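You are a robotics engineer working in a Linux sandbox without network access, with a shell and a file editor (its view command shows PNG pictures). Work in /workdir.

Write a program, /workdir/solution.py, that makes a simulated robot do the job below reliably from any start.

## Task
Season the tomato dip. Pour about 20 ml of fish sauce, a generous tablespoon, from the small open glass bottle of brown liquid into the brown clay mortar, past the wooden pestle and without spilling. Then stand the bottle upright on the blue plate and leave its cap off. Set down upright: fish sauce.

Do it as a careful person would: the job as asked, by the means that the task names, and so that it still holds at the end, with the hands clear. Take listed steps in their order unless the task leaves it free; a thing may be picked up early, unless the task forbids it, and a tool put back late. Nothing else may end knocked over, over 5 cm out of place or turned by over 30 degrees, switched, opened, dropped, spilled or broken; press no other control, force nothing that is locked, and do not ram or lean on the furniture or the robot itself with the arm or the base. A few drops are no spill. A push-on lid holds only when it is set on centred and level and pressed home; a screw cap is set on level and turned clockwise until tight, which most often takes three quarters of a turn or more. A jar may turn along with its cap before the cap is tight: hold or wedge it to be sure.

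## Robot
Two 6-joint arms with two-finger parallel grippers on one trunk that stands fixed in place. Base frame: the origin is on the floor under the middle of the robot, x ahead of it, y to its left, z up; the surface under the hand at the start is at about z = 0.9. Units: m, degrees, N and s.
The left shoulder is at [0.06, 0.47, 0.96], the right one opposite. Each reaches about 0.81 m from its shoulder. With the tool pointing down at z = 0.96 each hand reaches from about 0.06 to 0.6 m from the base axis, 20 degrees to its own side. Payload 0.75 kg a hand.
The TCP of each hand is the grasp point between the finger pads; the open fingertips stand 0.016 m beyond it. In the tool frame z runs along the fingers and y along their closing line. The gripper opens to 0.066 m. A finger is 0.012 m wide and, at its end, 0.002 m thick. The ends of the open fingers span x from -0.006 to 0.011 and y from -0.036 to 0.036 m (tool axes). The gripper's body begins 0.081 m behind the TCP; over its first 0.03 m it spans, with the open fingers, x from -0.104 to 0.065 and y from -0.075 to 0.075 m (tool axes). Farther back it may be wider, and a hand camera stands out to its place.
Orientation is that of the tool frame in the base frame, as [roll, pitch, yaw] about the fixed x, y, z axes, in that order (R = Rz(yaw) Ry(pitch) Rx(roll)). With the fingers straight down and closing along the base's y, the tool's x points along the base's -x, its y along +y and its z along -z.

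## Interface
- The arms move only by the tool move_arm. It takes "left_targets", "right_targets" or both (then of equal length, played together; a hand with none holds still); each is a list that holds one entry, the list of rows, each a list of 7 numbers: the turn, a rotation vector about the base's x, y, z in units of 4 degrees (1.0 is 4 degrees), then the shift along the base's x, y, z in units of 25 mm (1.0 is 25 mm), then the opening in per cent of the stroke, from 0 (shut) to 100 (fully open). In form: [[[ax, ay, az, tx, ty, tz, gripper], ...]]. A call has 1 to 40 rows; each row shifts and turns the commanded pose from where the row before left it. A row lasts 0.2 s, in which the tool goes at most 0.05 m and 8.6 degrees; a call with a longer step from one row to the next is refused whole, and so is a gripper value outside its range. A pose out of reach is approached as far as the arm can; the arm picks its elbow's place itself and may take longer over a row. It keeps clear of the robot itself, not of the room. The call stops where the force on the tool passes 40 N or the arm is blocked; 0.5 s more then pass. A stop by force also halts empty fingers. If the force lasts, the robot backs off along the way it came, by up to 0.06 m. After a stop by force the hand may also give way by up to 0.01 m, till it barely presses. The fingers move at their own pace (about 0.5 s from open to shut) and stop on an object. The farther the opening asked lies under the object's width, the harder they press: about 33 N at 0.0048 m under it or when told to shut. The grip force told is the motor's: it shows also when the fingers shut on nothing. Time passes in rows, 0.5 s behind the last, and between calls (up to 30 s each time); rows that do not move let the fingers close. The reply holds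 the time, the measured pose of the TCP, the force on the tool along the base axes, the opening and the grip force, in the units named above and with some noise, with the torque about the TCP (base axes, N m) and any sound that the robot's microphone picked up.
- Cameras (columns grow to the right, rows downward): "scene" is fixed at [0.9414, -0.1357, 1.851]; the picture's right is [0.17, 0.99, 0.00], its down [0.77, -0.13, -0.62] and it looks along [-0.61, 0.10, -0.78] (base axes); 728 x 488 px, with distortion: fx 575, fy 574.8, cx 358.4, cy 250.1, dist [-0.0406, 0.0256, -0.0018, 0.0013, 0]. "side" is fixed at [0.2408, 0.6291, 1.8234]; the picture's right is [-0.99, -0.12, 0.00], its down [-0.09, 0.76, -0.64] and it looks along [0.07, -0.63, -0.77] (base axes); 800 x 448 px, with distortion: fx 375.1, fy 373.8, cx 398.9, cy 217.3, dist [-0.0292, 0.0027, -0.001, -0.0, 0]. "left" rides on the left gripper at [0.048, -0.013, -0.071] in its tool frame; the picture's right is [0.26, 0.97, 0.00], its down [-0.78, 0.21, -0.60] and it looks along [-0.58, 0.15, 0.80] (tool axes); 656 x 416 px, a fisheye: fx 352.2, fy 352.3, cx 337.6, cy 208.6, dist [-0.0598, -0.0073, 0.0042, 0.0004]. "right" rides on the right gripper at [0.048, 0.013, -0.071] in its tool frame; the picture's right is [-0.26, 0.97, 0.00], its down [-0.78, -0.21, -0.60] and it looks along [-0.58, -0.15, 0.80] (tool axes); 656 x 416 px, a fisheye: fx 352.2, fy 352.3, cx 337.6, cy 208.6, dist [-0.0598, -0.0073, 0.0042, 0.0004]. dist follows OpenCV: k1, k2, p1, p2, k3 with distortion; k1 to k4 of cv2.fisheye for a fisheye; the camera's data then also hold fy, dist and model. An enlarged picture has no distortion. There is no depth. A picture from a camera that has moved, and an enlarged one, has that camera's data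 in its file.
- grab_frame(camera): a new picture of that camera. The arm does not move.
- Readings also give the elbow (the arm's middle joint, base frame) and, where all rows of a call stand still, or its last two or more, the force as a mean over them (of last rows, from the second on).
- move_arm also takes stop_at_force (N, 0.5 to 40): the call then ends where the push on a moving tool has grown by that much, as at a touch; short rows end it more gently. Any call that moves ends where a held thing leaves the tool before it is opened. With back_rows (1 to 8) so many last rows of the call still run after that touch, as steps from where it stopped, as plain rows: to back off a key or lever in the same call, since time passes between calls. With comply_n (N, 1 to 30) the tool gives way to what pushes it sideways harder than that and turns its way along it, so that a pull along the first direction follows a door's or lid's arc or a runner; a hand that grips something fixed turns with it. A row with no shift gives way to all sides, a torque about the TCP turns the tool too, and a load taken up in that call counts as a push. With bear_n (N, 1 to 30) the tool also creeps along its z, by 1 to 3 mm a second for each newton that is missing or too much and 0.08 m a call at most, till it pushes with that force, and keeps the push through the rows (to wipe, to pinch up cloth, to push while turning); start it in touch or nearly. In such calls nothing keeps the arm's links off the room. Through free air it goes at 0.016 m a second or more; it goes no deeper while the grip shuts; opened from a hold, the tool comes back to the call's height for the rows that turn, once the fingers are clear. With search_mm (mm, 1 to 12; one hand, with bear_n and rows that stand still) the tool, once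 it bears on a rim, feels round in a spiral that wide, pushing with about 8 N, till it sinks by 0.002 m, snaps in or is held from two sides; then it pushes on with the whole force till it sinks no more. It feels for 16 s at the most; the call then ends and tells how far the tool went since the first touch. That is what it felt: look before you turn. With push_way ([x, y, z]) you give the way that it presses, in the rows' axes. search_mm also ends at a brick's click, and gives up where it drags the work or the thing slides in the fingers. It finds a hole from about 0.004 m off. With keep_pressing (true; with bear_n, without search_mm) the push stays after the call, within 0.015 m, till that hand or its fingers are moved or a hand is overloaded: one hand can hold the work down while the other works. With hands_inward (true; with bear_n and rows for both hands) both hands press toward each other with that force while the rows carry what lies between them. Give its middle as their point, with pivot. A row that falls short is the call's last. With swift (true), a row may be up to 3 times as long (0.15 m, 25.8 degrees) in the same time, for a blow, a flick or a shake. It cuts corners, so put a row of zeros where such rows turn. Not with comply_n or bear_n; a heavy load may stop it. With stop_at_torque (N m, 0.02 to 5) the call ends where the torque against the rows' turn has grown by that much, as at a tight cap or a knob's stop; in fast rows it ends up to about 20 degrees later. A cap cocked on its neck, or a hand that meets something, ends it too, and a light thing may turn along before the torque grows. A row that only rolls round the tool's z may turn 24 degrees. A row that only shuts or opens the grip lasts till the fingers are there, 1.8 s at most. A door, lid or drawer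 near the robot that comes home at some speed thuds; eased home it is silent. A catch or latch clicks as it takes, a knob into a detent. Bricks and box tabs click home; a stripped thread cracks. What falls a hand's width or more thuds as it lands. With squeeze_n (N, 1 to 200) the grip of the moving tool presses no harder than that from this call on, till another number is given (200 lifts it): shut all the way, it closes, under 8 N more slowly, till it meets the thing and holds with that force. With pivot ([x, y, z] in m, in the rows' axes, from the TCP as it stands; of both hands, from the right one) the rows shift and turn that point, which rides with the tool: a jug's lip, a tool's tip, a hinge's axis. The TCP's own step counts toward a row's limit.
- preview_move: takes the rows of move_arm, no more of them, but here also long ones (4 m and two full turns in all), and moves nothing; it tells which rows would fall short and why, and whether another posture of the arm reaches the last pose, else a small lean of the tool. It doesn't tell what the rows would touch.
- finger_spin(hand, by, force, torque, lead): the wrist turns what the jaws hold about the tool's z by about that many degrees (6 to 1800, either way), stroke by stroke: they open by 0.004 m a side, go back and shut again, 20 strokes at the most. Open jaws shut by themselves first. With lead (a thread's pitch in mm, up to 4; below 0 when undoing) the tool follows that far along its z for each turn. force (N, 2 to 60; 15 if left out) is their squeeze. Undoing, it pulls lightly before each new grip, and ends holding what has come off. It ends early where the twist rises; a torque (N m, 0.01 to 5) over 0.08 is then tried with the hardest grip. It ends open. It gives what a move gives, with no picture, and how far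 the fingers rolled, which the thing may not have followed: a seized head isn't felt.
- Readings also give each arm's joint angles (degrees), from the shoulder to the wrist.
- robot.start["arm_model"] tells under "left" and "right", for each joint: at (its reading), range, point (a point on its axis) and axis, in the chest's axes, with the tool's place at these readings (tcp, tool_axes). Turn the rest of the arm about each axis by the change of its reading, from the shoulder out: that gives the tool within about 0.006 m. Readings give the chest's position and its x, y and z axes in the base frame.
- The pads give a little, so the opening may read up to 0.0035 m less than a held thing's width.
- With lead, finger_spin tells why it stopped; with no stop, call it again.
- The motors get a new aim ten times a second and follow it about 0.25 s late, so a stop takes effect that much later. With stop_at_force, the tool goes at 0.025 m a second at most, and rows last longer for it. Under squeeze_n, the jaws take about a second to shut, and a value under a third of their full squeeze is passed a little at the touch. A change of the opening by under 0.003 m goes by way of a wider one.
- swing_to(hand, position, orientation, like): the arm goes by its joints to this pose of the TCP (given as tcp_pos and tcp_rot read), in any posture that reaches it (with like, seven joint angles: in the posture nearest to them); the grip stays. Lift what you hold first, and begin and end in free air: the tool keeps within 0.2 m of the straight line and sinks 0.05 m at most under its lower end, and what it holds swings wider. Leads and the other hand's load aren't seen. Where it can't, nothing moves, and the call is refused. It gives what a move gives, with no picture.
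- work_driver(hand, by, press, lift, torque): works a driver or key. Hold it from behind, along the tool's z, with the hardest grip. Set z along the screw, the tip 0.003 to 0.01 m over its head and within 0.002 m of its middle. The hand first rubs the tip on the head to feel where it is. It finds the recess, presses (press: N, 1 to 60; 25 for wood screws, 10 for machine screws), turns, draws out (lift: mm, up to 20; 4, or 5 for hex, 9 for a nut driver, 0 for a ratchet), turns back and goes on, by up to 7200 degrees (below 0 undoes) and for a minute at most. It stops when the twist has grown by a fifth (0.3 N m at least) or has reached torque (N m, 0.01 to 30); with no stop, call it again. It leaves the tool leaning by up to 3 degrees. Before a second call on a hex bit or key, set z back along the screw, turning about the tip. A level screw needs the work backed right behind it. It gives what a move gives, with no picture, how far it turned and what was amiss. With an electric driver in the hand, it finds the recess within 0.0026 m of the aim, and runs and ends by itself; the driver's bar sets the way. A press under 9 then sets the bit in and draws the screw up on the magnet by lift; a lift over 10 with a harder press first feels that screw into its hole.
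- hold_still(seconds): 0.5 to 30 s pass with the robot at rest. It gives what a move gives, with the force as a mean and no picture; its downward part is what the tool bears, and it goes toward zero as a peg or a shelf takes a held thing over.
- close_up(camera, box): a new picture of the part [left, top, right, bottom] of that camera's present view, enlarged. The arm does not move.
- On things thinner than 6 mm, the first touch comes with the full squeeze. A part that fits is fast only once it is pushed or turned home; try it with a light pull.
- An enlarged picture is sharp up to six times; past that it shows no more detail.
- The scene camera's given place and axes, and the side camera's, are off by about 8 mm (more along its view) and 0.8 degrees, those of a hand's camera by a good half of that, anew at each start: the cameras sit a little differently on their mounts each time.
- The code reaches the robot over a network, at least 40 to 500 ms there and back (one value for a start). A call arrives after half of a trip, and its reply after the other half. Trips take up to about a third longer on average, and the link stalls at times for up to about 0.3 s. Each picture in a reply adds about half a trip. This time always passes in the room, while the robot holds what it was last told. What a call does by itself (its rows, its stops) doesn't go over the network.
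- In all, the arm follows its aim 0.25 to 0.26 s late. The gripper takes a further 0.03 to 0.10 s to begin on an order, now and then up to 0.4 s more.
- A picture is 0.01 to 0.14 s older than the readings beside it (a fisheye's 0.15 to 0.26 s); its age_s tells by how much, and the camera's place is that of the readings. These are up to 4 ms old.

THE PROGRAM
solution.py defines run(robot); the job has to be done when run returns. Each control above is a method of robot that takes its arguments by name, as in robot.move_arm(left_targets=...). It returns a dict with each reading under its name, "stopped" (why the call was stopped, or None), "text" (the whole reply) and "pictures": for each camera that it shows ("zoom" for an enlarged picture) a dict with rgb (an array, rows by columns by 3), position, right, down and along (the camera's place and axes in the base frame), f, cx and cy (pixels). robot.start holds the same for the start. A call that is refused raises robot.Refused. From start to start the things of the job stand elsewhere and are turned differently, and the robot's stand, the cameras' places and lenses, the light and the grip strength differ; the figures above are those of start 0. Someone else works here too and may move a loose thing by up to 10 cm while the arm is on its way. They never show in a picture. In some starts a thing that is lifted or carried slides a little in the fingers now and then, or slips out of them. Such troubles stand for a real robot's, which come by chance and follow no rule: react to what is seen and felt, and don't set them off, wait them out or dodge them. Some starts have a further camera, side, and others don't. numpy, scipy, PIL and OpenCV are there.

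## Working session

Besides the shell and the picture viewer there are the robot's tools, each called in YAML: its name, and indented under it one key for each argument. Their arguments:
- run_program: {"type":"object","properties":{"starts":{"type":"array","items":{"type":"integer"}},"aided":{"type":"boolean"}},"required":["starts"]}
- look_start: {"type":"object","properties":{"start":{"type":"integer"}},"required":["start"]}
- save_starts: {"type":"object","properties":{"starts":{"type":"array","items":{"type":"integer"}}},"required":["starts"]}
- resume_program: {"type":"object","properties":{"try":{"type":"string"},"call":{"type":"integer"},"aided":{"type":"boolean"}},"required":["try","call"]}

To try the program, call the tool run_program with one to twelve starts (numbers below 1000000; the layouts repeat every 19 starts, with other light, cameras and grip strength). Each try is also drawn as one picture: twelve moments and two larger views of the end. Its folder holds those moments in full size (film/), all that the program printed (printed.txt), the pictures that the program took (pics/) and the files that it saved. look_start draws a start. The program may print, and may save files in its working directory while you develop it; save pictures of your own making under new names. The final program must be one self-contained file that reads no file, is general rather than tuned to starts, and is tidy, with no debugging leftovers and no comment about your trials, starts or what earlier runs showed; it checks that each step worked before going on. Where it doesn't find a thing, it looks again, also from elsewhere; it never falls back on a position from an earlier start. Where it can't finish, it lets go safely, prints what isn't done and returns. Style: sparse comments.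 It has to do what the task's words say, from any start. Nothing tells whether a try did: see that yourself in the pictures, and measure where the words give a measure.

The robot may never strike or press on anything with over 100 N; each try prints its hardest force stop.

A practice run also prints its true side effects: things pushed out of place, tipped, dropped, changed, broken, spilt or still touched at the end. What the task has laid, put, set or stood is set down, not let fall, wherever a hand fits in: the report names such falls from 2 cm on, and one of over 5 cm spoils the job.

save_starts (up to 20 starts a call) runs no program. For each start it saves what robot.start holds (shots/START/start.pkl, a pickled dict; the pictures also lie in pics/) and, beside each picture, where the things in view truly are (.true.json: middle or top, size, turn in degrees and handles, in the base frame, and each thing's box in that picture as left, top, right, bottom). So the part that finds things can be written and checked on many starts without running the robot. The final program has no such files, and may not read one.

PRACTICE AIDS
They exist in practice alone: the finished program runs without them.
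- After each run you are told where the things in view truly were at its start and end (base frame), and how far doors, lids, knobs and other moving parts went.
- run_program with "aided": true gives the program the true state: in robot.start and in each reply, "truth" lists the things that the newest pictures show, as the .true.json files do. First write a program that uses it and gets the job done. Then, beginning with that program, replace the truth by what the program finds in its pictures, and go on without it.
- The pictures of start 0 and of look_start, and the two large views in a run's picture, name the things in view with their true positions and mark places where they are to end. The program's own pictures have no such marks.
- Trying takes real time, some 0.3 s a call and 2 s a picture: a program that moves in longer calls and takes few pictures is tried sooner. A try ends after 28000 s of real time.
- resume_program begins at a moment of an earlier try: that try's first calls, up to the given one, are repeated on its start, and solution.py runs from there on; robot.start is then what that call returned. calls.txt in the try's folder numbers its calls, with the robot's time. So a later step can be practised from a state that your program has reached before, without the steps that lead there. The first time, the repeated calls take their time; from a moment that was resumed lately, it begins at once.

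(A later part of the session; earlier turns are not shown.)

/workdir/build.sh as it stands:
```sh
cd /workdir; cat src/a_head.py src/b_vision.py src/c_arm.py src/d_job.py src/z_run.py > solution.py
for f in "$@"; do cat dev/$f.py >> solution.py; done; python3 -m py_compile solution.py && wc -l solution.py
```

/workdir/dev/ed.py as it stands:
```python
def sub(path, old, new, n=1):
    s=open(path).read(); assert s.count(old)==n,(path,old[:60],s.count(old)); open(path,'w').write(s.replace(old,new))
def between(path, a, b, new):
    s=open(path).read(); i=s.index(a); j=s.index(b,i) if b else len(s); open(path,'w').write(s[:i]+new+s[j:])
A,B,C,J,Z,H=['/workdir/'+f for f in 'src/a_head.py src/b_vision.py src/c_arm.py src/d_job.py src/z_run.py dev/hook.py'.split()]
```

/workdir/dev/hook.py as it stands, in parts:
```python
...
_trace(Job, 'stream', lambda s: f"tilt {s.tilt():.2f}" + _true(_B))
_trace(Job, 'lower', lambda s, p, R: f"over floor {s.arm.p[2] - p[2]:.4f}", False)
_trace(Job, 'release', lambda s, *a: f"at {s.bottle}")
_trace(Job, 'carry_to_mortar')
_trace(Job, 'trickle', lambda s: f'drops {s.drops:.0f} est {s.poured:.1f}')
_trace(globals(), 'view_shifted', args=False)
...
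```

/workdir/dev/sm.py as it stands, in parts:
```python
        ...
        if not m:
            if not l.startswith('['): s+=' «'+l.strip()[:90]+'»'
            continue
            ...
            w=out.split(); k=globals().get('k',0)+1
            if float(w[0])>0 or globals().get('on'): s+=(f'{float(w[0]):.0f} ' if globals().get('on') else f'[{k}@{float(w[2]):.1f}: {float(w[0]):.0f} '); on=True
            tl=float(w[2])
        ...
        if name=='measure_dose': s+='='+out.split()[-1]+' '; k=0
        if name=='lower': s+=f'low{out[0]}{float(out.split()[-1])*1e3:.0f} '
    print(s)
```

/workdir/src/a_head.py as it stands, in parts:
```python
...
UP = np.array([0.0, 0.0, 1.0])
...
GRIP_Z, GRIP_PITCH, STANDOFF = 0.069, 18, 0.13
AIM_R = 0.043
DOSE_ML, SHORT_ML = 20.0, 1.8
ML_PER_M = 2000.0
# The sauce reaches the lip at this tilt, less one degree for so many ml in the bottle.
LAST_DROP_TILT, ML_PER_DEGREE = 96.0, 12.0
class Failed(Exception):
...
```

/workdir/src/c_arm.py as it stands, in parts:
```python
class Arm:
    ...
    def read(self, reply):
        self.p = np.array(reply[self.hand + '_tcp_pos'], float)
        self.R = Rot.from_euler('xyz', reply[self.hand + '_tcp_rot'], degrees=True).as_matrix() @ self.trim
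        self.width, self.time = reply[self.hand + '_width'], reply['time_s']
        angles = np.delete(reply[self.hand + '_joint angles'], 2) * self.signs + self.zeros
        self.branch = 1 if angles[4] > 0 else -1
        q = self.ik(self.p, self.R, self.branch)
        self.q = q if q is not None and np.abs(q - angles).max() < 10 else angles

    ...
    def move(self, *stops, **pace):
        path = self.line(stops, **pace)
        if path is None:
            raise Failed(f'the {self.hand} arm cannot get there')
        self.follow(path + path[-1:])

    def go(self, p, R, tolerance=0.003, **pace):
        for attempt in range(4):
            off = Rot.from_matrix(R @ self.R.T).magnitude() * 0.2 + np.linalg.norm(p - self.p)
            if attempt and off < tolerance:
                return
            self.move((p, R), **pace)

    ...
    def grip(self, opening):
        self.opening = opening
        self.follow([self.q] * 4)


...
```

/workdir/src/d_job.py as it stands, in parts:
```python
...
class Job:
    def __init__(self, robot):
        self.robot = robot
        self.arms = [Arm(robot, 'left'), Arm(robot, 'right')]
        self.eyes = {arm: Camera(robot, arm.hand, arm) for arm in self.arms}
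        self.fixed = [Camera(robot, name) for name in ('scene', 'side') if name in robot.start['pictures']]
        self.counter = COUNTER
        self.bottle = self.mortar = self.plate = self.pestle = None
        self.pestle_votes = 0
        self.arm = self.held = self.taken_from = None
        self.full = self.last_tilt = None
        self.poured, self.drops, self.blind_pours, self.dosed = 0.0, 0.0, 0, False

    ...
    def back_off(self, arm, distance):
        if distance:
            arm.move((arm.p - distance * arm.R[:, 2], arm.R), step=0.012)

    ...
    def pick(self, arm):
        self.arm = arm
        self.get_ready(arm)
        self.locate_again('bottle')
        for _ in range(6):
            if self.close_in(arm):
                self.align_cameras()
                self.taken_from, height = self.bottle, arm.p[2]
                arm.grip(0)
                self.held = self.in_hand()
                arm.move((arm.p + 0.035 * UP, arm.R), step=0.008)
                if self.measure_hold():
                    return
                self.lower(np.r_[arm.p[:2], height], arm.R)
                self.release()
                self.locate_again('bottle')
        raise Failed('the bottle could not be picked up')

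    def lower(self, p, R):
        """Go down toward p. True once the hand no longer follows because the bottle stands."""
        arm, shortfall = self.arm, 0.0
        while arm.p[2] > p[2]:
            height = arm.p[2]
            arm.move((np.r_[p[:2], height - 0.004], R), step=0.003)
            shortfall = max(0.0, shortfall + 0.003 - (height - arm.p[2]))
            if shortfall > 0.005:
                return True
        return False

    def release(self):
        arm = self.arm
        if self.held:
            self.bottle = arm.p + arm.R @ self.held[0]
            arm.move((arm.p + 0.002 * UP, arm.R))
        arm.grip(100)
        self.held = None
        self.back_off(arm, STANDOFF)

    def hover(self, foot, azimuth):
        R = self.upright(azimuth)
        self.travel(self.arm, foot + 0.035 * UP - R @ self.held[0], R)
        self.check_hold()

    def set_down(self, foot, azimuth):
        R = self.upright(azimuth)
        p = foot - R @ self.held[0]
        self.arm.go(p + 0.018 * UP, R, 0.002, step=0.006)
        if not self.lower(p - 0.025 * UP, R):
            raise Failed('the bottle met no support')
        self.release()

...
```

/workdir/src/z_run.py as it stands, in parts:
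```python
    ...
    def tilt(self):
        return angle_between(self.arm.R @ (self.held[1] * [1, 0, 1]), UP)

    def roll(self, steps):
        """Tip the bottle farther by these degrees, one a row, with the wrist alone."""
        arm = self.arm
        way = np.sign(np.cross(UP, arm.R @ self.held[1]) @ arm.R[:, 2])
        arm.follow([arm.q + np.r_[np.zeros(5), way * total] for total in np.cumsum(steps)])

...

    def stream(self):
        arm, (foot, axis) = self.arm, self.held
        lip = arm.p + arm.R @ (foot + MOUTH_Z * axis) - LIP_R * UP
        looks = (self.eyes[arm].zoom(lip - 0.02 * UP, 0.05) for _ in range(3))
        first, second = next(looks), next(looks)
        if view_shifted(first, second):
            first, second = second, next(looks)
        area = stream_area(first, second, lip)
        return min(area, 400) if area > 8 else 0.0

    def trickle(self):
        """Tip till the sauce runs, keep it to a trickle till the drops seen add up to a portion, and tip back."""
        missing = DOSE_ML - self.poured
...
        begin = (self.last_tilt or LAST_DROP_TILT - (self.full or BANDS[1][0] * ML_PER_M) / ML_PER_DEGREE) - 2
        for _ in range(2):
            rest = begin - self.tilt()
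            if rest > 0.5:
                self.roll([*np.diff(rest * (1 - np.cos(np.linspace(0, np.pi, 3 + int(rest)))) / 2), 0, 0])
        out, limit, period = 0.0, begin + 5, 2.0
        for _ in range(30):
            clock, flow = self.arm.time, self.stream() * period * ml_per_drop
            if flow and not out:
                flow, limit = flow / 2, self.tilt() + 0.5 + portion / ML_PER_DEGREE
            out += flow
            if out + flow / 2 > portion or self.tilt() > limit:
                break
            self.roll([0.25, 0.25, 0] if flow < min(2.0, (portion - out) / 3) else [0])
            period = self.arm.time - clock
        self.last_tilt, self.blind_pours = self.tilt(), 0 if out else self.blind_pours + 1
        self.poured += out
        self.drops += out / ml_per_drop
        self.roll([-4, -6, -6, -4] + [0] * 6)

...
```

run_program:
  starts: [8,48,40,41,43,45,46,49]
  aided: true

```text
start 8: the program ran to its end; ended at 230 s after 156 calls; force stops 0; side effects: none; picture: runs/015_start8/film.png
truly, at the start (base frame, m): fish sauce bottle middle [0.436, 0.123, 0.986], turned 170.0 degrees; clay mortar middle [0.47, -0.05, 0.981], turned -90.0 degrees; dinner plate middle [0.41, 0.32, 0.912], turned -90.0 degrees; kitchen scale tare button middle [0.584, 0.51, 0.919], slid to -0.0 (shut 0.0, open 0.002); tongs middle [0.686, 0.435, 0.915], turned 2.0 degrees
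truly, at the end (base frame, m): fish sauce bottle middle [0.402, 0.32, 0.993], turned -156.0 degrees; clay mortar middle [0.47, -0.05, 0.981], turned -90.0 degrees; dinner plate middle [0.41, 0.32, 0.912], turned -90.0 degrees; kitchen scale tare button middle [0.584, 0.51, 0.919], slid to -0.0 (shut 0.0, open 0.002); tongs middle [0.686, 0.435, 0.915], turned 2.0 degrees; kitchen scale middle [0.67, 0.565, 0.909], turned -90.0 degrees
truly, parts that move: kitchen scale tare button slides from 0 (shut) to 2 (open) mm: -0 at the start, -0 to -0 on the way, -0 at the end
Poured 19.4 ml; the bottle stands on the plate.
END 156 227.9 cpu 10.337525567

start 48: the program ran to its end; ended at 223 s after 195 calls; force stops 0; side effects: none; picture: runs/015_start48/film.png
truly, at the start (base frame, m): fish sauce bottle middle [0.468, 0.118, 0.986], turned -58.0 degrees; clay mortar middle [0.47, -0.05, 0.981], turned -90.0 degrees; dinner plate middle [0.363, 0.332, 0.912], turned -9.0 degrees; kitchen scale tare button middle [0.584, 0.51, 0.919], slid to -0.0 (shut 0.0, open 0.002)
truly, at the end (base frame, m): fish sauce bottle middle [0.362, 0.33, 0.993], turned -10.0 degrees; clay mortar middle [0.47, -0.05, 0.981], turned -90.0 degrees; dinner plate middle [0.363, 0.332, 0.912], turned -9.0 degrees; kitchen scale tare button middle [0.584, 0.51, 0.919], slid to -0.0 (shut 0.0, open 0.002); tongs middle [0.686, 0.435, 0.915], turned 2.0 degrees; kitchen scale middle [0.67, 0.565, 0.909], turned -90.0 degrees
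truly, parts that move: kitchen scale tare button slides from 0 (shut) to 2 (open) mm: -0 at the start, -0 to -0 on the way, -0 at the end
Poured 19.0 ml; the bottle stands on the plate.
END 195 221.2 cpu 12.479259356

start 40: the program ran to its end; ended at 291 s after 204 calls; force stops 0; side effects: none; picture: runs/015_start40/film.png
truly, at the start (base frame, m): fish sauce bottle middle [0.458, -0.098, 0.986], turned 71.0 degrees; clay mortar middle [0.47, -0.25, 0.981], turned -90.0 degrees; dinner plate middle [0.372, 0.132, 0.912], turned 88.0 degrees; wooden pestle middle [0.529, -0.223, 1.058], turned -168.0 degrees; kitchen scale tare button middle [0.584, 0.31, 0.919], slid to -0.0 (shut 0.0, open 0.002); top drawer middle [0.497, -0.45, 0.779], slid to 0.0 (shut 0.0, open 0.475)
truly, at the end (base frame, m): fish sauce bottle middle [0.375, 0.132, 0.993], turned 119.0 degrees; clay mortar middle [0.47, -0.25, 0.981], turned -90.0 degrees; dinner plate middle [0.372, 0.132, 0.912], turned 88.0 degrees; wooden pestle middle [0.529, -0.223, 1.057], turned -168.0 degrees; kitchen scale tare button middle [0.584, 0.31, 0.919], slid to -0.0 (shut 0.0, open 0.002); top drawer middle [0.497, -0.45, 0.779], slid to 0.0 (shut 0.0, open 0.475)
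truly, parts that move: kitchen scale tare button slides from 0 (shut) to 2 (open) mm: -0 at the start, -0 to -0 on the way, -0 at the end; top drawer slides from 0 (shut) to 475 (open) mm: 0 at the start, 0 to 0 on the way, 0 at the end
Poured 20.6 ml; the bottle stands on the plate.
END 204 289.6 cpu 12.647422567

start 41: the program ran to its end; ended at 362 s after 260 calls; force stops 0; side effects: none; picture: runs/015_start41/film.png
truly, at the start (base frame, m): fish sauce bottle middle [0.404, -0.055, 0.986], turned -98.0 degrees; clay mortar middle [0.47, -0.25, 0.981], turned -90.0 degrees; dinner plate middle [0.364, 0.166, 0.912], turned -98.0 degrees; spring onion slice middle [0.451, -0.27, 0.951], turned 153.0 degrees; wooden pestle middle [0.529, -0.223, 1.058], turned -168.0 degrees; kitchen scale tare button middle [0.584, 0.31, 0.919], slid to -0.0 (shut 0.0, open 0.002); top drawer middle [0.497, -0.45, 0.779], slid to 0.0 (shut 0.0, open 0.475)
truly, at the end (base frame, m): fish sauce bottle middle [0.365, 0.164, 0.993], turned -70.0 degrees; clay mortar middle [0.47, -0.25, 0.981], turned -90.0 degrees; dinner plate middle [0.364, 0.166, 0.912], turned -98.0 degrees; wooden pestle middle [0.529, -0.223, 1.057], turned -168.0 degrees; kitchen scale tare button middle [0.584, 0.31, 0.919], slid to -0.0 (shut 0.0, open 0.002); top drawer middle [0.497, -0.45, 0.779], slid to 0.0 (shut 0.0, open 0.475)
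truly, parts that move: kitchen scale tare button slides from 0 (shut) to 2 (open) mm: -0 at the start, -0 to -0 on the way, -0 at the end; top drawer slides from 0 (shut) to 475 (open) mm: 0 at the start, 0 to 0 on the way, 0 at the end
Trouble: the bottle slid in the fingers.
Poured 24.0 ml; the bottle stands on the plate.
END 260 360.6 cpu 18.108491864

start 43: the program ran to its end; ended at 272 s after 181 calls; force stops 0; side effects: none; picture: runs/015_start43/film.png
truly, at the start (base frame, m): fish sauce bottle middle [0.456, -0.039, 0.986], turned 22.0 degrees; clay mortar middle [0.52, -0.2, 0.981], turned -90.0 degrees; dinner plate middle [0.432, 0.224, 0.912], turned -174.0 degrees; spring onion slice middle [0.478, -0.22, 0.946], turned -126.0 degrees; spring onion slice middle [0.501, -0.22, 0.951], turned 153.0 degrees; wooden pestle middle [0.579, -0.173, 1.058], turned -168.0 degrees; kitchen scale tare button middle [0.634, 0.36, 0.919], slid to -0.0 (shut 0.0, open 0.002)
truly, at the end (base frame, m): fish sauce bottle middle [0.414, 0.192, 0.993], turned 62.0 degrees; clay mortar middle [0.52, -0.2, 0.981], turned -90.0 degrees; dinner plate middle [0.432, 0.224, 0.912], turned -174.0 degrees; spring onion slice middle [0.48, -0.221, 0.945], turned -131.0 degrees; spring onion slice middle [0.503, -0.222, 0.95], turned 148.0 degrees; wooden pestle middle [0.579, -0.173, 1.057], turned -168.0 degrees; kitchen scale tare button middle [0.634, 0.36, 0.919], slid to -0.0 (shut 0.0, open 0.002)
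truly, parts that move: kitchen scale tare button slides from 0 (shut) to 2 (open) mm: -0 at the start, -0 to -0 on the way, -0 at the end; top drawer slides from 0 (shut) to 475 (open) mm: 0 at the start, 0 to 0 on the way, 0 at the end
Poured 20.2 ml; the bottle stands on the plate.
END 181 269.5 cpu 12.428999274

start 45: the program ran to its end; ended at 178 s after 148 calls; force stops 0; side effects: none; picture: runs/015_start45/film.png
truly, at the start (base frame, m): fish sauce bottle middle [0.48, 0.112, 0.986], turned 104.0 degrees; clay mortar middle [0.47, -0.05, 0.981], turned -90.0 degrees; dinner plate middle [0.41, 0.32, 0.912], turned -90.0 degrees; kitchen scale tare button middle [0.584, 0.51, 0.919], slid to -0.0 (shut 0.0, open 0.002)
truly, at the end (base frame, m): fish sauce bottle middle [0.415, 0.317, 0.993], turned 149.0 degrees; clay mortar middle [0.47, -0.05, 0.981], turned -90.0 degrees; dinner plate middle [0.41, 0.32, 0.912], turned -90.0 degrees; kitchen scale tare button middle [0.584, 0.51, 0.919], slid to -0.0 (shut 0.0, open 0.002); tongs middle [0.686, 0.435, 0.915], turned 2.0 degrees; kitchen scale middle [0.67, 0.565, 0.909], turned -90.0 degrees
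truly, parts that move: kitchen scale tare button slides from 0 (shut) to 2 (open) mm: -0 at the start, -0 to -0 on the way, -0 at the end; top drawer slides from 0 (shut) to 475 (open) mm: 0 at the start, 0 to 0 on the way, 0 at the end
Poured 18.6 ml; the bottle stands on the plate.
END 148 176.5 cpu 9.965421598

start 46: the program ran to its end; ended at 159 s after 155 calls; force stops 0; side effects: none; picture: runs/015_start46/film.png
truly, at the start (base frame, m): fish sauce bottle middle [0.436, 0.123, 0.986], turned 170.0 degrees; clay mortar middle [0.47, -0.05, 0.981], turned -90.0 degrees; dinner plate middle [0.41, 0.32, 0.912], turned -90.0 degrees; kitchen scale tare button middle [0.584, 0.51, 0.919], slid to -0.0 (shut 0.0, open 0.002); tongs middle [0.686, 0.435, 0.915], turned 2.0 degrees
truly, at the end (base frame, m): fish sauce bottle middle [0.408, 0.322, 0.993], turned -154.0 degrees; clay mortar middle [0.47, -0.05, 0.981], turned -90.0 degrees; dinner plate middle [0.41, 0.32, 0.912], turned -90.0 degrees; kitchen scale tare button middle [0.584, 0.51, 0.919], slid to -0.0 (shut 0.0, open 0.002); tongs middle [0.686, 0.435, 0.915], turned 2.0 degrees; kitchen scale middle [0.67, 0.565, 0.909], turned -90.0 degrees
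truly, parts that move: kitchen scale tare button slides from 0 (shut) to 2 (open) mm: -0 at the start, -0 to -0 on the way, -0 at the end
Poured 24.0 ml; the bottle stands on the plate.
END 155 158.4 cpu 10.687561407

start 49: the program ran to its end; ended at 254 s after 173 calls; force stops 0; side effects: none; picture: runs/015_start49/film.png
truly, at the start (base frame, m): fish sauce bottle middle [0.434, -0.093, 0.986], turned -60.0 degrees; clay mortar middle [0.47, -0.25, 0.981], turned -90.0 degrees; dinner plate middle [0.361, 0.16, 0.912], turned 8.0 degrees; spring onion slice middle [0.428, -0.27, 0.946], turned -126.0 degrees; spring onion slice middle [0.451, -0.27, 0.951], turned 153.0 degrees; spring onion slice middle [0.44, -0.263, 0.945], turned -137.0 degrees; spring onion slice middle [0.428, -0.248, 0.95], turned -135.0 degrees; roasted garlic clove middle [0.424, -0.249, 0.944], turned -108.0 degrees; roasted shallot piece middle [0.455, -0.275, 0.937], turned -6.0 degrees; roasted shallot piece middle [0.423, -0.232, 0.953], turned -108.0 degrees; roasted shallot piece middle [0.435, -0.253, 0.937], turned -31.0 degrees; spring onion slice middle [0.436, -0.236, 0.948], turned -168.0 degrees; spring onion slice middle [0.478, -0.272, 0.938], turned -105.0 degrees; roasted garlic clove middle [0.444, -0.24, 0.939], turned -131.0 degrees; wooden pestle middle [0.529, -0.223, 1.058], turned -168.0 degrees; roasted shallot piece middle [0.435, -0.217, 0.951], turned 48.0 degrees
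truly, at the end (base frame, m): fish sauce bottle middle [0.354, 0.164, 0.993], turned -15.0 degrees; clay mortar middle [0.47, -0.25, 0.981], turned -90.0 degrees; dinner plate middle [0.361, 0.16, 0.912], turned 8.0 degrees; spring onion slice middle [0.452, -0.271, 0.95], turned 152.0 degrees; spring onion slice middle [0.442, -0.263, 0.942], turned -147.0 degrees; spring onion slice middle [0.436, -0.256, 0.944], turned -135.0 degrees; roasted shallot piece middle [0.456, -0.275, 0.936], turned -5.0 degrees; roasted garlic clove middle [0.425, -0.249, 0.943], turned -111.0 degrees; roasted shallot piece middle [0.423, -0.233, 0.951], turned -104.0 degrees; spring onion slice middle [0.436, -0.237, 0.948], turned 177.0 degrees; spring onion slice middle [0.478, -0.272, 0.937], turned -103.0 degrees; roasted garlic clove middle [0.443, -0.24, 0.939], turned -128.0 degrees; wooden pestle middle [0.529, -0.223, 1.057], turned -168.0 degrees; roasted shallot piece middle [0.436, -0.218, 0.95], turned 45.0 degrees; roasted shallot piece middle [0.496, -0.276, 0.935], turned -6.0 degrees; roasted shallot piece middle [0.448, -0.218, 0.943], turned 54.0 degrees
truly, parts that move: kitchen scale tare button slides from 0 (shut) to 2 (open) mm: -0 at the start, -0 to -0 on the way, -0 at the end
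Poured 18.6 ml; the bottle stands on the plate.
END 173 250.8 cpu 11.395790427
```

```bash
cd /workdir; sed -i "s/if not l.startswith('\['): s+=/if not l.startswith(('[','Poured','END')): s+=/" dev/sm.py; python3 dev/sm.py 015 | cut -c1-700; python3 dev/pours.py 015
```

```text
015_start8: left again#15 hold#39(69/0/2) =0.0 [5@83.9: 9 105 120 71 @84.8] est12.7 hold#88(72/-4/1) =9.6 ~~~[8@86.0: 272 154 @86.5] est22.5 =19.4 lowT23 
015_start40: right hold#33(93/-1/1)! lowT24 hold#60(68/1/0) hold#69(69/-4/1) =0.0 hold#75(74/-6/2) [6@84.9: 89 133 71 74 @85.7] est11.9 =11.0 [3@85.3: 101 108 @85.4] est17.2 =13.0 [5@85.3: 49 82 0 182 @86.2] est22.5 =20.6 lowT25 
015_start41: right again#17 hold#40(69/-2/1) =0.0 hold#55(74/-3/1) [4@84.1: 57 328 @84.8] est14.6 hold#77(76/-6/2) =5.0 hold#82(77/-8/3) [7@86.1: 151 128 116 100 131 @86.2] est18.0 hold#123(82/-11/8)! =13.2  «Trouble: the bottle slid in the fingers.»MOVED#128 lowT25 right hold#176(69/-1/0) =12.2 [5@86.2: 190 0 102 85 0 0 264 @87.4] est24.0 hold#231(71/-8/1) =24.0 lowT24 
015_start43: right again#19 hold#38(70/-1/1) =0.0 [6@84.6: 33 65 0 138 @85.2] est9.7 =7.0 [7@86.0: 280 203 @86.0] est19.6 =15.4 [5@86.1: 76 113 @86.1] est20.1 =20.2 lowT29 
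015_start45: left hold#29(68/0/0) =0.0 [8@85.5: 144 39 131 69 0 154 @86.2] est14.4 =11.0 [6@86.3: 64 242 @86.9] est18.7 =18.6 lowT20 
015_start46: left again#15 hold#33(69/0/0) =0.0 [7@85.3: 16 51 78 185 281 @86.8] est12.5 =13.2 [6@87.0: 61 62 25 171 @87.9] est20.0 =24.0 lowT23 
015_start48: left hold#31(70/-1/0) =0.0 [9@85.1: 78 63 185 164 @86.3] est12.8 hold#91(75/-4/3) =14.6 [8@87.6: 60 49 0 93 @88.3] est20.1 =17.2 [4@87.7: 77 75 @87.7] est20.2 hold#165(80/-6/4)! =19.0 hold#172(85/-6/3)! lowT20 
015_start49: right hold#29(70/-1/1) =0.0 [8@85.5: 132 103 186 @85.5] est14.1 =8.8 [5@85.9: 134 167 @85.9] est16.4 =12.4 ~[5@85.9: 153 99 0 102 @86.8] est20.9 =18.6 lowT37 
start8 l 0 ml   9.6 T  8.0 dt 2.8 A   817 | 0@-0.7 9@0.0 105@0.9 120@0.9 71@0.9 from 83.9
start8 l 1 ml   9.8 T  3.3 dt 3.1 A  1324 | 0@-0.2 272@0.0 154@0.5 from 86.0
start40 r 0 ml  11.0 T  6.7 dt 2.3 A   867 | 0@-0.3 89@0.0 133@0.5 71@0.6 74@0.7 from 84.9
start40 r 1 ml   2.0 T  2.6 dt 2.5 A   531 | 0@-0.8 101@0.0 108@0.1 from 85.3
start40 r 2 ml   7.6 T  7.1 dt 2.4 A   775 | 0@-0.2 49@0.0 82@0.4 0@0.4 182@1.0 from 85.3
start41 r 0 ml   5.0 T  2.6 dt 2.6 A   995 | 0@-0.6 57@0.0 328@0.7 from 84.1
start41 r 1 ml   8.2 T  8.6 dt 2.2 A  1414 | 0@-0.8 151@0.0 128@0.0 116@0.0 100@0.0 131@0.0 from 86.1
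start41 r 2 ml  11.8 T 14.2 dt 2.4 A  1593 | 0@-0.8 190@0.0 0@0.0 102@0.2 85@0.4 0@0.4 0@0.6 264@1.2 from 86.2
start43 r 0 ml   7.0 T  8.1 dt 2.8 A   664 | 0@-0.8 33@0.0 65@0.3 0@0.4 138@0.6 from 84.6
start43 r 1 ml   8.4 T  2.5 dt 2.7 A  1292 | 0@-0.8 280@0.0 203@0.0 from 86.0
start43 r 2 ml   4.8 T  2.4 dt 2.6 A   492 | 0@-0.8 76@0.0 113@0.0 from 86.1
start45 l 0 ml  11.0 T  9.1 dt 1.9 A  1064 | 0@-0.7 144@0.0 39@-0.1 131@0.3 69@0.3 0@0.2 154@0.7 from 85.5
start45 l 1 ml   7.6 T  2.0 dt 2.0 A   613 | 0@-0.4 64@0.0 242@0.6 from 86.3
start46 l 0 ml  13.2 T  5.6 dt 1.4 A   804 | 0@-0.7 16@0.0 51@0.3 78@0.6 185@1.4 281@1.4 from 85.3
start46 l 1 ml  10.8 T  4.1 dt 1.4 A   468 | 0@-0.7 61@0.0 62@0.1 25@0.1 171@0.9 from 87.0
start48 l 0 ml  14.6 T  5.4 dt 1.8 A   892 | 0@-0.5 78@0.0 63@0.3 185@1.4 164@1.3 from 85.1
start48 l 1 ml   2.6 T  5.4 dt 1.9 A   390 | 0@-0.7 60@0.0 49@0.0 0@0.0 93@0.6 from 87.6
start48 l 2 ml   1.8 T  1.6 dt 1.8 A   273 | 0@-0.6 77@0.0 75@0.0 from 87.7
start49 r 0 ml   8.8 T  4.9 dt 2.6 A  1075 | 0@-0.4 132@0.0 103@0.0 186@0.0 from 85.5
start49 r 1 ml   3.6 T  2.4 dt 2.6 A   775 | 0@-0.6 134@0.0 167@0.0 from 85.9
start49 r 2 ml   6.2 T  7.7 dt 2.6 A   978 | 0@-0.4 153@0.0 99@0.4 0@0.4 102@1.0 from 85.9
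```

```bash
cd /workdir; cat > dev/pours2.py <<'EOF'
import sys,pickle,glob,re,numpy as np
from scipy.optimize import least_squares
np.set_printoptions(precision=3,suppress=True,linewidth=170)
def load(pats):
    P=[]
    for pat in pats:
      for d in sorted(glob.glob(f'/workdir/runs/{pat}_*'),key=lambda d:int(d.split('start')[-1])):
        L=pickle.load(open(d+'/log.pkl','rb'))[0]; R={n:r for n,name,kw,r in L}
        obs=[];poured=0;k=0;done=None; sc=1.105 if pat<'015' else 1
        for l in open(d+'/trace.txt'):
            m=re.match(r'\[ *(\d+) +([\d.]+)\] (\w+) .*?-> (.*)',l)
            if not m: continue
            n,t,name,w=int(m[1]),float(m[2]),m[3],m[4].split()
            if name=='choose_arm': arm=w[0]
            if name=='roll': j=R[n][arm+'_joint angles'][6]; rows=int(w[-1])
            if name=='stream': obs.append((t,float(w[0]),float(w[2]),j,rows))
            if name=='trickle': done=(np.array(obs),t);obs=[]
            if name=='measure_dose':
                if done: P.append(dict(run=d.split('/')[-1],arm=arm[0],k=k,obs=done[0],end=done[1],ml=sc*(float(w[-1])-poured))); k+=1
                poured=float(w[-1]);done=None
    for p in P:
        o=p['obs']; p['i']=i=np.argmax(o[:,1]>0) if (o[:,1]>0).any() else len(o)-1
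        p['dt']=np.diff(o[:,0],prepend=o[0,0]-2); p['dj']=np.abs(np.diff(o[:,3],prepend=o[0,3]))
    return P
if __name__=='__main__':
    P=load(sys.argv[1:])
    st=np.concatenate([p['dj'][1:][p['obs'][1:,4]==3] for p in P]); print(np.histogram(st,np.arange(-.05,1.5,.1))[0])
    for p in P:
        i=p['i'];o=p['obs']
        print(p['run'][9:],p['arm'],p['k'],f"ml {p['ml']:5.1f} dt {p['dt'][i:].mean():.1f} |",' '.join(f'{"+%.1f:"%d if d>.05 else ""}{a:.0f}' for a,d in zip(o[i:,1],p['dj'][i:])))
EOF
python3 dev/pours2.py 014 015; grep -n -B3 "has_moved.*True" runs/015_start41/trace.txt | cut -c1-160; tail -22 runs/015_start49/trace.txt | cut -c1-170
```

```text
[28  8 15 10 13 14 23 34 17 14  6  2  2  2  1]
27 l 0 ml   6.0 dt 1.5 | +0.2:41 +0.7:58 +0.3:77 +0.7:166 169
27 l 1 ml  11.1 dt 1.5 | +0.8:125 +1.0:147 243
27 l 2 ml  10.4 dt 1.5 | +0.9:92 +0.6:94 +0.1:77 0 0 +0.8:107
27 l 3 ml   9.0 dt 1.4 | +0.4:27 +0.5:59 +0.7:96 119 153 70 0 +0.4:0 +0.4:78
63 l 0 ml   9.6 dt 1.4 | +0.6:89 +0.5:247 219
63 l 1 ml   7.4 dt 1.4 | +0.7:62 +0.6:205 134
63 l 2 ml   9.2 dt 1.4 | +0.8:11 +0.8:55 112 0 +0.6:179
63 l 3 ml  11.6 dt 1.3 | +0.7:67 +0.8:193 179 122
8 l 0 ml   9.6 dt 2.8 | +0.4:9 +0.8:105 120 71
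8 l 1 ml   9.8 dt 3.1 | +0.2:272 +0.3:154
40 r 0 ml  11.0 dt 2.3 | +0.4:89 +0.7:133 71 74
40 r 1 ml   2.0 dt 2.5 | +0.9:101 +0.1:108
40 r 2 ml   7.6 dt 2.4 | +0.3:49 +0.2:82 0 +0.6:182
41 r 0 ml   5.0 dt 2.6 | +0.5:57 +1.3:328
41 r 1 ml   8.2 dt 2.2 | +1.4:151 128 +0.1:116 100 131
41 r 2 ml  11.8 dt 2.4 | +1.0:190 0 102 +0.3:85 0 +0.2:0 +0.7:264
43 r 0 ml   7.0 dt 2.8 | +0.9:33 +0.1:65 0 138
43 r 1 ml   8.4 dt 2.7 | +0.9:280 203
43 r 2 ml   4.8 dt 2.6 | +0.9:76 113
45 l 0 ml  11.0 dt 1.9 | +0.9:144 39 +0.4:131 +0.1:69 0 +0.6:154
45 l 1 ml   7.6 dt 2.0 | +0.2:64 +0.7:242
46 l 0 ml  13.2 dt 1.4 | +0.7:16 +0.4:51 +0.3:78 +0.9:185 281
46 l 1 ml  10.8 dt 1.4 | +0.7:61 +0.2:62 25 +0.9:171
48 l 0 ml  14.6 dt 1.8 | +0.5:78 +0.3:63 +1.0:185 164
48 l 1 ml   2.6 dt 1.9 | +0.7:60 49 0 +0.7:93
48 l 2 ml   1.8 dt 1.8 | +0.7:77 75
49 r 0 ml   8.8 dt 2.6 | +0.5:132 103 186
49 r 1 ml   3.6 dt 2.6 | +0.6:134 167
49 r 2 ml   6.2 dt 2.6 | +0.4:153 +0.3:99 +0.1:0 +0.6:102
127-[127 163.1] has_moved ( mortar) -> False 
128-[128 163.1] find_plate  -> ([0.372  0.161  0.8948] 0.651625) 
129-[128 163.1] locate  -> None plate [0.372  0.161  0.8948] TRUE [0.364, 0.166, 0.912] tilt 0 z [0.9, 0.925]
130:[128 163.1] has_moved ( plate) -> True 
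[149 214.5] measure_hold () -> True h 0.0700 out -0.0014 lean 0.5 w 0.0488
[151 214.5] sauce_level  -> (0.0617 0.7358) 
[151 214.5] read_level () -> 0.0617 [0.5556 0.5833 0.9643] TRUE [0.411, -0.016, 1.139] tilt 2 z [1.051, 1.226]
[151 214.5] measure_dose  -> None poured 18.6
[152 214.5] find_plate  -> ([0.344  0.157  0.9082] 0.7770807) 
[152 214.5] locate  -> None plate [0.344  0.157  0.9082] TRUE [0.361, 0.16, 0.912] tilt 0 z [0.9, 0.925]
[153 220.0] swing (left [ -0.0818  -8.0219  79.6349   0.104  108.8873  -0.1481]) -> None q [ -0.3246  -6.6138  79.4342  -0.1228 108.6784  -0.6638]
[156 225.8] sight  -> ([0.3434 0.1567 0.9506] [-0.0002  0.0043  1.    ]) [0.9167 0.6111 0.6429] tcp [0.3448 0.1577 1.0207] TRUE [0.35, 0.161, 1.033] tilt 2 z [0.946, 1.12
[156 225.8] measure_hold () -> True h 0.0701 out -0.0015 lean 0.5 w 0.0488
[157 225.8] find_plate  -> ([0.346  0.157  0.9082] 0.714307) 
[157 225.8] locate  -> None plate [0.346  0.157  0.9082] TRUE [0.361, 0.16, 0.912] tilt 0 z [0.9, 0.925]
[157 225.8] has_moved ( plate) -> False 
[164 238.7] lower  -> True over floor 0.0374
[167 246.6] release () -> None at [0.3459 0.1562 0.9295]
[168 250.8] swing (right [  0.0585  -8.0509  79.5399  -0.1048 108.8112   0.1247]) -> None q [  0.1426  -6.8932  80.1836   0.209  108.4097   0.0086]
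[169 250.8] find_plate  -> ([0.344  0.157  0.9082] 0.8122037) 
[169 250.8] locate  -> None plate [0.344  0.157  0.9082] TRUE [0.361, 0.16, 0.912] tilt 0 z [0.9, 0.925]
[171 250.8] spot_bottle scene ([0.3398 0.1616 0.9083] 0.5714) [0.3056 0.3611 0.5714]
[173 250.8] spot_bottle side ([0.344  0.163  0.9082] 0.8571) [0.3056 0.3611 0.8571]
[173 250.8] locate  -> None bottle [0.344  0.163  0.9082] TRUE [0.354, 0.164, 0.993] tilt 0 z [0.906, 1.079]
Poured 18.6 ml; the bottle stands on the plate.
END 173 250.8 cpu 11.395790427
```

```bash
cd /workdir; cat > dev/low.py <<'EOF'
import pickle,sys,glob,re,numpy as np
for pat in sys.argv[1:]:
  for d in sorted(glob.glob(f'/workdir/runs/{pat}*')):
    L=pickle.load(open(d+'/log.pkl','rb'))[0]; R={n:(name,kw,r) for n,name,kw,r in L}
    for l in open(d+'/trace.txt'):
        m=re.match(r'\[ *(\d+) +([\d.]+)\] (\w+) .*?-> (.*)',l)
        if m and m[3]=='measure_hold': n0=int(m[1])
        if m and m[3]=='lower':
            n1=int(m[1]); s=''
            for n in range(max(n0+1,n1-10),n1+3):
                name,kw,r=R[n]
                if name!='move_arm': continue
                h=list(kw)[0].split('_')[0]; dz=np.array(kw[h+'_targets'][0])[:,5].sum()*25
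                t=[x for x in r.get('truth') or [] if x['name']=='fish sauce bottle']
                s+=('|' if n==n1+1 else '')+f" {dz:+.0f}>{(r[h+'_tcp_pos'][2]-.9)*1e3:.1f}/{r[h+'_wrist_force'][2]:.0f}N"+(f"({(t[0]['foot_top_z'][0]-.9)*1e3:.0f})" if t else '')
            print(d.split('/')[-1][9:],s)
EOF
python3 dev/low.py 015_
```

```text
40  -24>92.9/2N(0) -0>93.1/-0N(0) -4>92.9/1N(0)| +17>93.0/-7N(0) +0>95.2/-4N(0)
40  -2>99.5/3N(22) +28>98.7/-8N(21) +3>103.0/-8N(25) -11>96.2/-5N(18) -24>93.2/1N(15) -4>92.5/2N(15) -5>87.3/1N(10) -3>84.4/2N(7) -4>83.6/5N(6) -5>83.2/5N(6) -4>83.2/6N(6)| +29>83.2/-4N(6) +0>84.5/-3N(6)
41  +15>89.9/-6N(13) +10>93.1/-12N(16) -4>93.4/-5N(16) -20>93.4/3N(16) -4>90.9/2N(14) -3>88.2/4N(11) -4>83.4/2N(6) -4>80.0/3N(3) -4>76.6/4N(0) -4>76.4/5N(0) -5>76.3/6N(0)| +23>76.4/-5N(0) +0>76.1/-5N(0)
41  -35>108.7/3N(40) -16>92.9/2N(24) +7>92.0/-0N(24) -6>90.6/2N(22) -4>89.5/3N(21) -4>84.8/3N(16) -4>81.7/2N(13) -4>76.8/1N(8) -4>74.2/3N(6) -4>74.2/4N(6) -4>74.2/6N(6)| +30>74.5/-4N(6) +0>77.1/-3N(6)
43  -35>84.7/-3N(17) +9>97.0/-2N(30) -17>89.4/2N(22) +4>88.1/-1N(21) -10>84.2/2N(17) -4>81.5/0N(14) -4>75.3/2N(7) -4>72.8/2N(5) -4>72.7/4N(5) +2>72.8/3N(5)| +24>73.1/-5N(5) +0>74.4/-4N(6)
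45  -22>98.4/4N(30) -3>96.0/4N(28) -4>92.3/4N(24) -4>87.3/3N(19) -3>83.5/4N(15) -5>80.1/4N(12) -4>75.0/2N(7) -3>74.0/7N(6) -6>74.0/10N(6) -4>73.9/12N(6)| +16>73.9/-5N(6) +0>73.8/-5N(6)
46  -17>103.7/5N(27) -3>100.4/2N(24) +6>102.1/-2N(26) -8>98.4/5N(22) -4>95.1/3N(19) -3>91.3/3N(15) -5>86.9/2N(11) -3>83.4/5N(7) -5>82.2/7N(6) -4>81.8/9N(6) -5>81.8/12N(6)| +16>81.9/-5N(6) +0>79.9/-6N(6)
48  -12>112.4/4N(28) +5>112.8/-4N(28) +4>112.7/-7N(28) -13>108.2/4N(23) -4>103.5/4N(19) -4>100.5/4N(16) -3>96.6/4N(12) -4>92.1/4N(7) -5>90.5/6N(6) -5>90.2/12N(6) -4>89.9/16N(6)| +15>90.1/-4N(6) +0>89.8/-0N(6)
49  -43>104.0/1N(28) +21>99.6/-6N(23) +12>103.0/-11N(27) -4>103.2/-8N(27) -4>100.1/-7N(24) -24>100.3/-1N(24) -4>99.6/-1N(23)| +28>104.7/-7N(28) +0>106.4/-6N(6)
8  -16>106.5/5N(27) +3>104.4/-3N(25) +3>105.5/-1N(26) -9>101.4/4N(22) -4>97.0/5N(18) -3>94.2/2N(15) -1>88.7/-1N(10) -7>85.5/5N(6) -4>85.1/7N(6) -6>85.0/13N(6)| +16>85.2/-8N(6) +0>84.3/-8N(6)
```

```bash
cd /workdir; cat > dev/pours3.py <<'EOF'
exec(open('/workdir/dev/pours2.py').read().split("if __name__")[0])
P=load(sys.argv[1:]); y=np.array([p['ml'] for p in P])
def feats(p):
    i=p['i'];o=p['obs'][i:];a=o[:,1];dt=p['dt'][i:];dj=p['dj'][i:]
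    return dict(a=a.sum()/100,adt=(a*dt).sum()/200,a0=a[0]/100,alast=a[-1]/100,n=(a>0).sum(),T=((a>0)*dt).sum()/2,dj=dj[1:].sum(),djlast=dj[-1]*(len(a)>1),dj0=dj[0],one=1,
      sq=np.sqrt(a/100).sum(),left=(p['arm']=='l')*a.sum()/100,dtilt=o[-1,2]-o[0,2],steps=(o[1:,4]==3).sum(),N=len(a))
F=[feats(p) for p in P]
import itertools
for k in (1,2,3):
    res=[]
    for c in itertools.combinations(F[0],k):
        X=np.array([[f[n] for n in c] for f in F]); w=np.linalg.lstsq(X,y,rcond=None)[0]; H=X@np.linalg.pinv(X)
        res.append((np.sqrt(np.mean(((y-X@w)/(1-np.diag(H)))**2)),c,w))
    for r in sorted(res,key=lambda r:r[0])[:5]: print(round(r[0],2),r[1],r[2])
print(len(y),y.std())
EOF
python3 dev/pours3.py 014 015; python3 dev/pours3.py 011 013 014 015
```

```text
2.5 ('a',) [1.993]
2.62 ('sq',) [2.271]
3.16 ('n',) [2.302]
3.33 ('one',) [8.26]
3.44 ('T',) [2.311]
2.41 ('a', 'dtilt') [1.633 2.193]
2.43 ('adt', 'left') [1.406 0.954]
2.49 ('a', 'T') [1.613 0.488]
2.51 ('a', 'one') [1.59  1.822]
2.51 ('a', 'left') [1.803 0.299]
2.31 ('a', 'dj', 'dtilt') [ 1.674 -4.036  6.634]
2.35 ('adt', 'left', 'dtilt') [1.232 0.687 2.103]
2.39 ('a', 'T', 'left') [1.12  0.751 0.452]
2.41 ('adt', 'T', 'left') [0.934 0.659 0.875]
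2.41 ('a', 'dtilt', 'steps') [ 1.612  4.697 -1.149]
29 3.2145314465606747
3.23 ('sq',) [2.574]
3.49 ('a',) [2.275]
3.54 ('n',) [2.606]
4.18 ('N',) [2.248]
4.73 ('T',) [2.765]
2.97 ('a', 'dtilt') [1.557 3.727]
3.0 ('sq', 'dtilt') [1.919 2.945]
3.16 ('dj', 'sq') [2.046 2.054]
3.17 ('dj0', 'sq') [-2.724  2.943]
3.18 ('a', 'dj') [1.637 2.901]
2.97 ('dj', 'sq', 'dtilt') [-3.504  2.023  6.478]
2.99 ('a', 'one', 'dtilt') [ 1.683 -0.605  3.666]
3.0 ('a', 'dj', 'dtilt') [ 1.613 -2.702  6.52 ]
3.01 ('a', 'dj0', 'dtilt') [1.543 0.082 3.751]
3.01 ('a', 'T', 'dtilt') [1.389 0.251 3.632]
43 6.0367382525096405
```

```bash
cd /workdir; cp -r src old/src_015; cat > /tmp/e4.py <<'EOF'
exec(open('/workdir/dev/ed.py').read())
between(J, "    def lower(self, p, R):", "    def hover(", '''    def lower(self, p, R):
        """Go down till the hand no longer follows because the bottle stands, as it should with the TCP at p."""
        arm, start, stalls = self.arm, self.arm.p[2], 0
        while arm.p[2] > p[2] - 0.025:
            height = arm.p[2]
            arm.move((np.r_[p[:2], height - 0.004], R), step=0.003)
            stalls = stalls + 1 if height - arm.p[2] < 0.0018 else 0
            # Joint friction stalls the hand too, above all before it has begun to sink.
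            expected = arm.p[2] < min(start - 0.012, p[2] + 0.01)
            if stalls >= (3 if expected else 10) or stalls and arm.push > 20:
                return arm.move((arm.p + 0.0007 * stalls * UP, R))
        raise Failed('the bottle met no support')

    def release(self):
        arm = self.arm
        if self.held:
            self.bottle = arm.p + arm.R @ self.held[0]
        arm.grip(100)
        self.held = None
        self.back_off(arm, STANDOFF)

''')
sub(J, """        self.arm.go(p + 0.018 * UP, R, 0.002, step=0.006)
        if not self.lower(p - 0.025 * UP, R):
            raise Failed('the bottle met no support')
""", """        self.arm.go(p + 0.03 * UP, R, step=0.006)
        self.lower(p, R)
""")
sub(J, """                self.taken_from, height = self.bottle, arm.p[2]
""", """                self.taken_from = self.bottle
""")
sub(J, """                self.lower(np.r_[arm.p[:2], height], arm.R)
""", """                if self.held:
                    self.lower(np.r_[arm.p[:2], self.counter - arm.R[2] @ self.held[0]], arm.R)
""")
sub(C, "        self.width, self.time = reply[self.hand + '_width'], reply['time_s']", "        self.width, self.push = reply[self.hand + '_width'], reply[self.hand + '_wrist_force'][2]")
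sub(J, "self.poured, self.drops, self.blind_pours, self.dosed = 0.0, 0.0, 0, False", "self.poured, self.blind_pours, self.dosed = 0.0, 0, False")
sub(Z, """        portion = missing * np.interp(missing, (4, DOSE_ML), (1.0, 0.62))
        ml_per_drop = (self.poured + 15) / (self.drops + 950)
""", """        portion = missing * np.interp(missing, (3, 10), (0.9, 0.65))
""")
between(Z, "        out, limit, period = 0.0", "        self.roll([-4", '''        out, limit = 0.0, begin + 5
        for _ in range(30):
            flow = self.stream()
            if flow and not out:
                limit = self.tilt() + 0.5 + portion / ML_PER_DEGREE
            out += flow
            farther = flow < 1.5 and (not out or out + 3 < portion)
            if self.tilt() > limit or not farther and (not flow or out + flow / 2 > portion):
                break
            self.roll([0.25, 0.25, 0] if farther else [0])
        self.last_tilt, self.blind_pours = self.tilt(), 0 if out else self.blind_pours + 1
        self.poured += out
''')
sub(Z, """    def stream(self):
""", """    def stream(self):
        \"\"\"Roughly the ml that run out from one look to the next.\"\"\"
""")
sub(Z, "return min(area, 400) if area > 8 else 0.0", "return min(area, 400) * ML_PER_STREAM_MM2 if area > 8 else 0.0")
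sub(A, "DOSE_ML, SHORT_ML = 20.0, 1.8\nML_PER_M = 2000.0\n", "DOSE_ML, SHORT_ML = 20.0, 1.8\nML_PER_M, ML_PER_STREAM_MM2 = 2000.0, 0.02\n")
sub(H, "f'drops {s.drops:.0f} est {s.poured:.1f}'", "f'est {s.poured:.1f}'")
sub(H, "f\"over floor {s.arm.p[2] - p[2]:.4f}\"", "f\"over floor {s.arm.p[2] - p[2]:.4f}\"")
for f in ('sm','pours','pours2'):
    s=open(f'/workdir/dev/{f}.py').read()
    s=s.replace("float(w[0]):.0f","float(w[0])*50:.0f").replace("obs.append((t,float(w[0]),","obs.append((t,float(w[0])*(50 if pat>'015' else 1),").replace("low{out[0]}","low")
    open(f'/workdir/dev/{f}.py','w').write(s)
EOF
python3 /tmp/e4.py; sh build.sh hook; grep -n "\.time\b" src/*.py
```

```text
1197 solution.py
```

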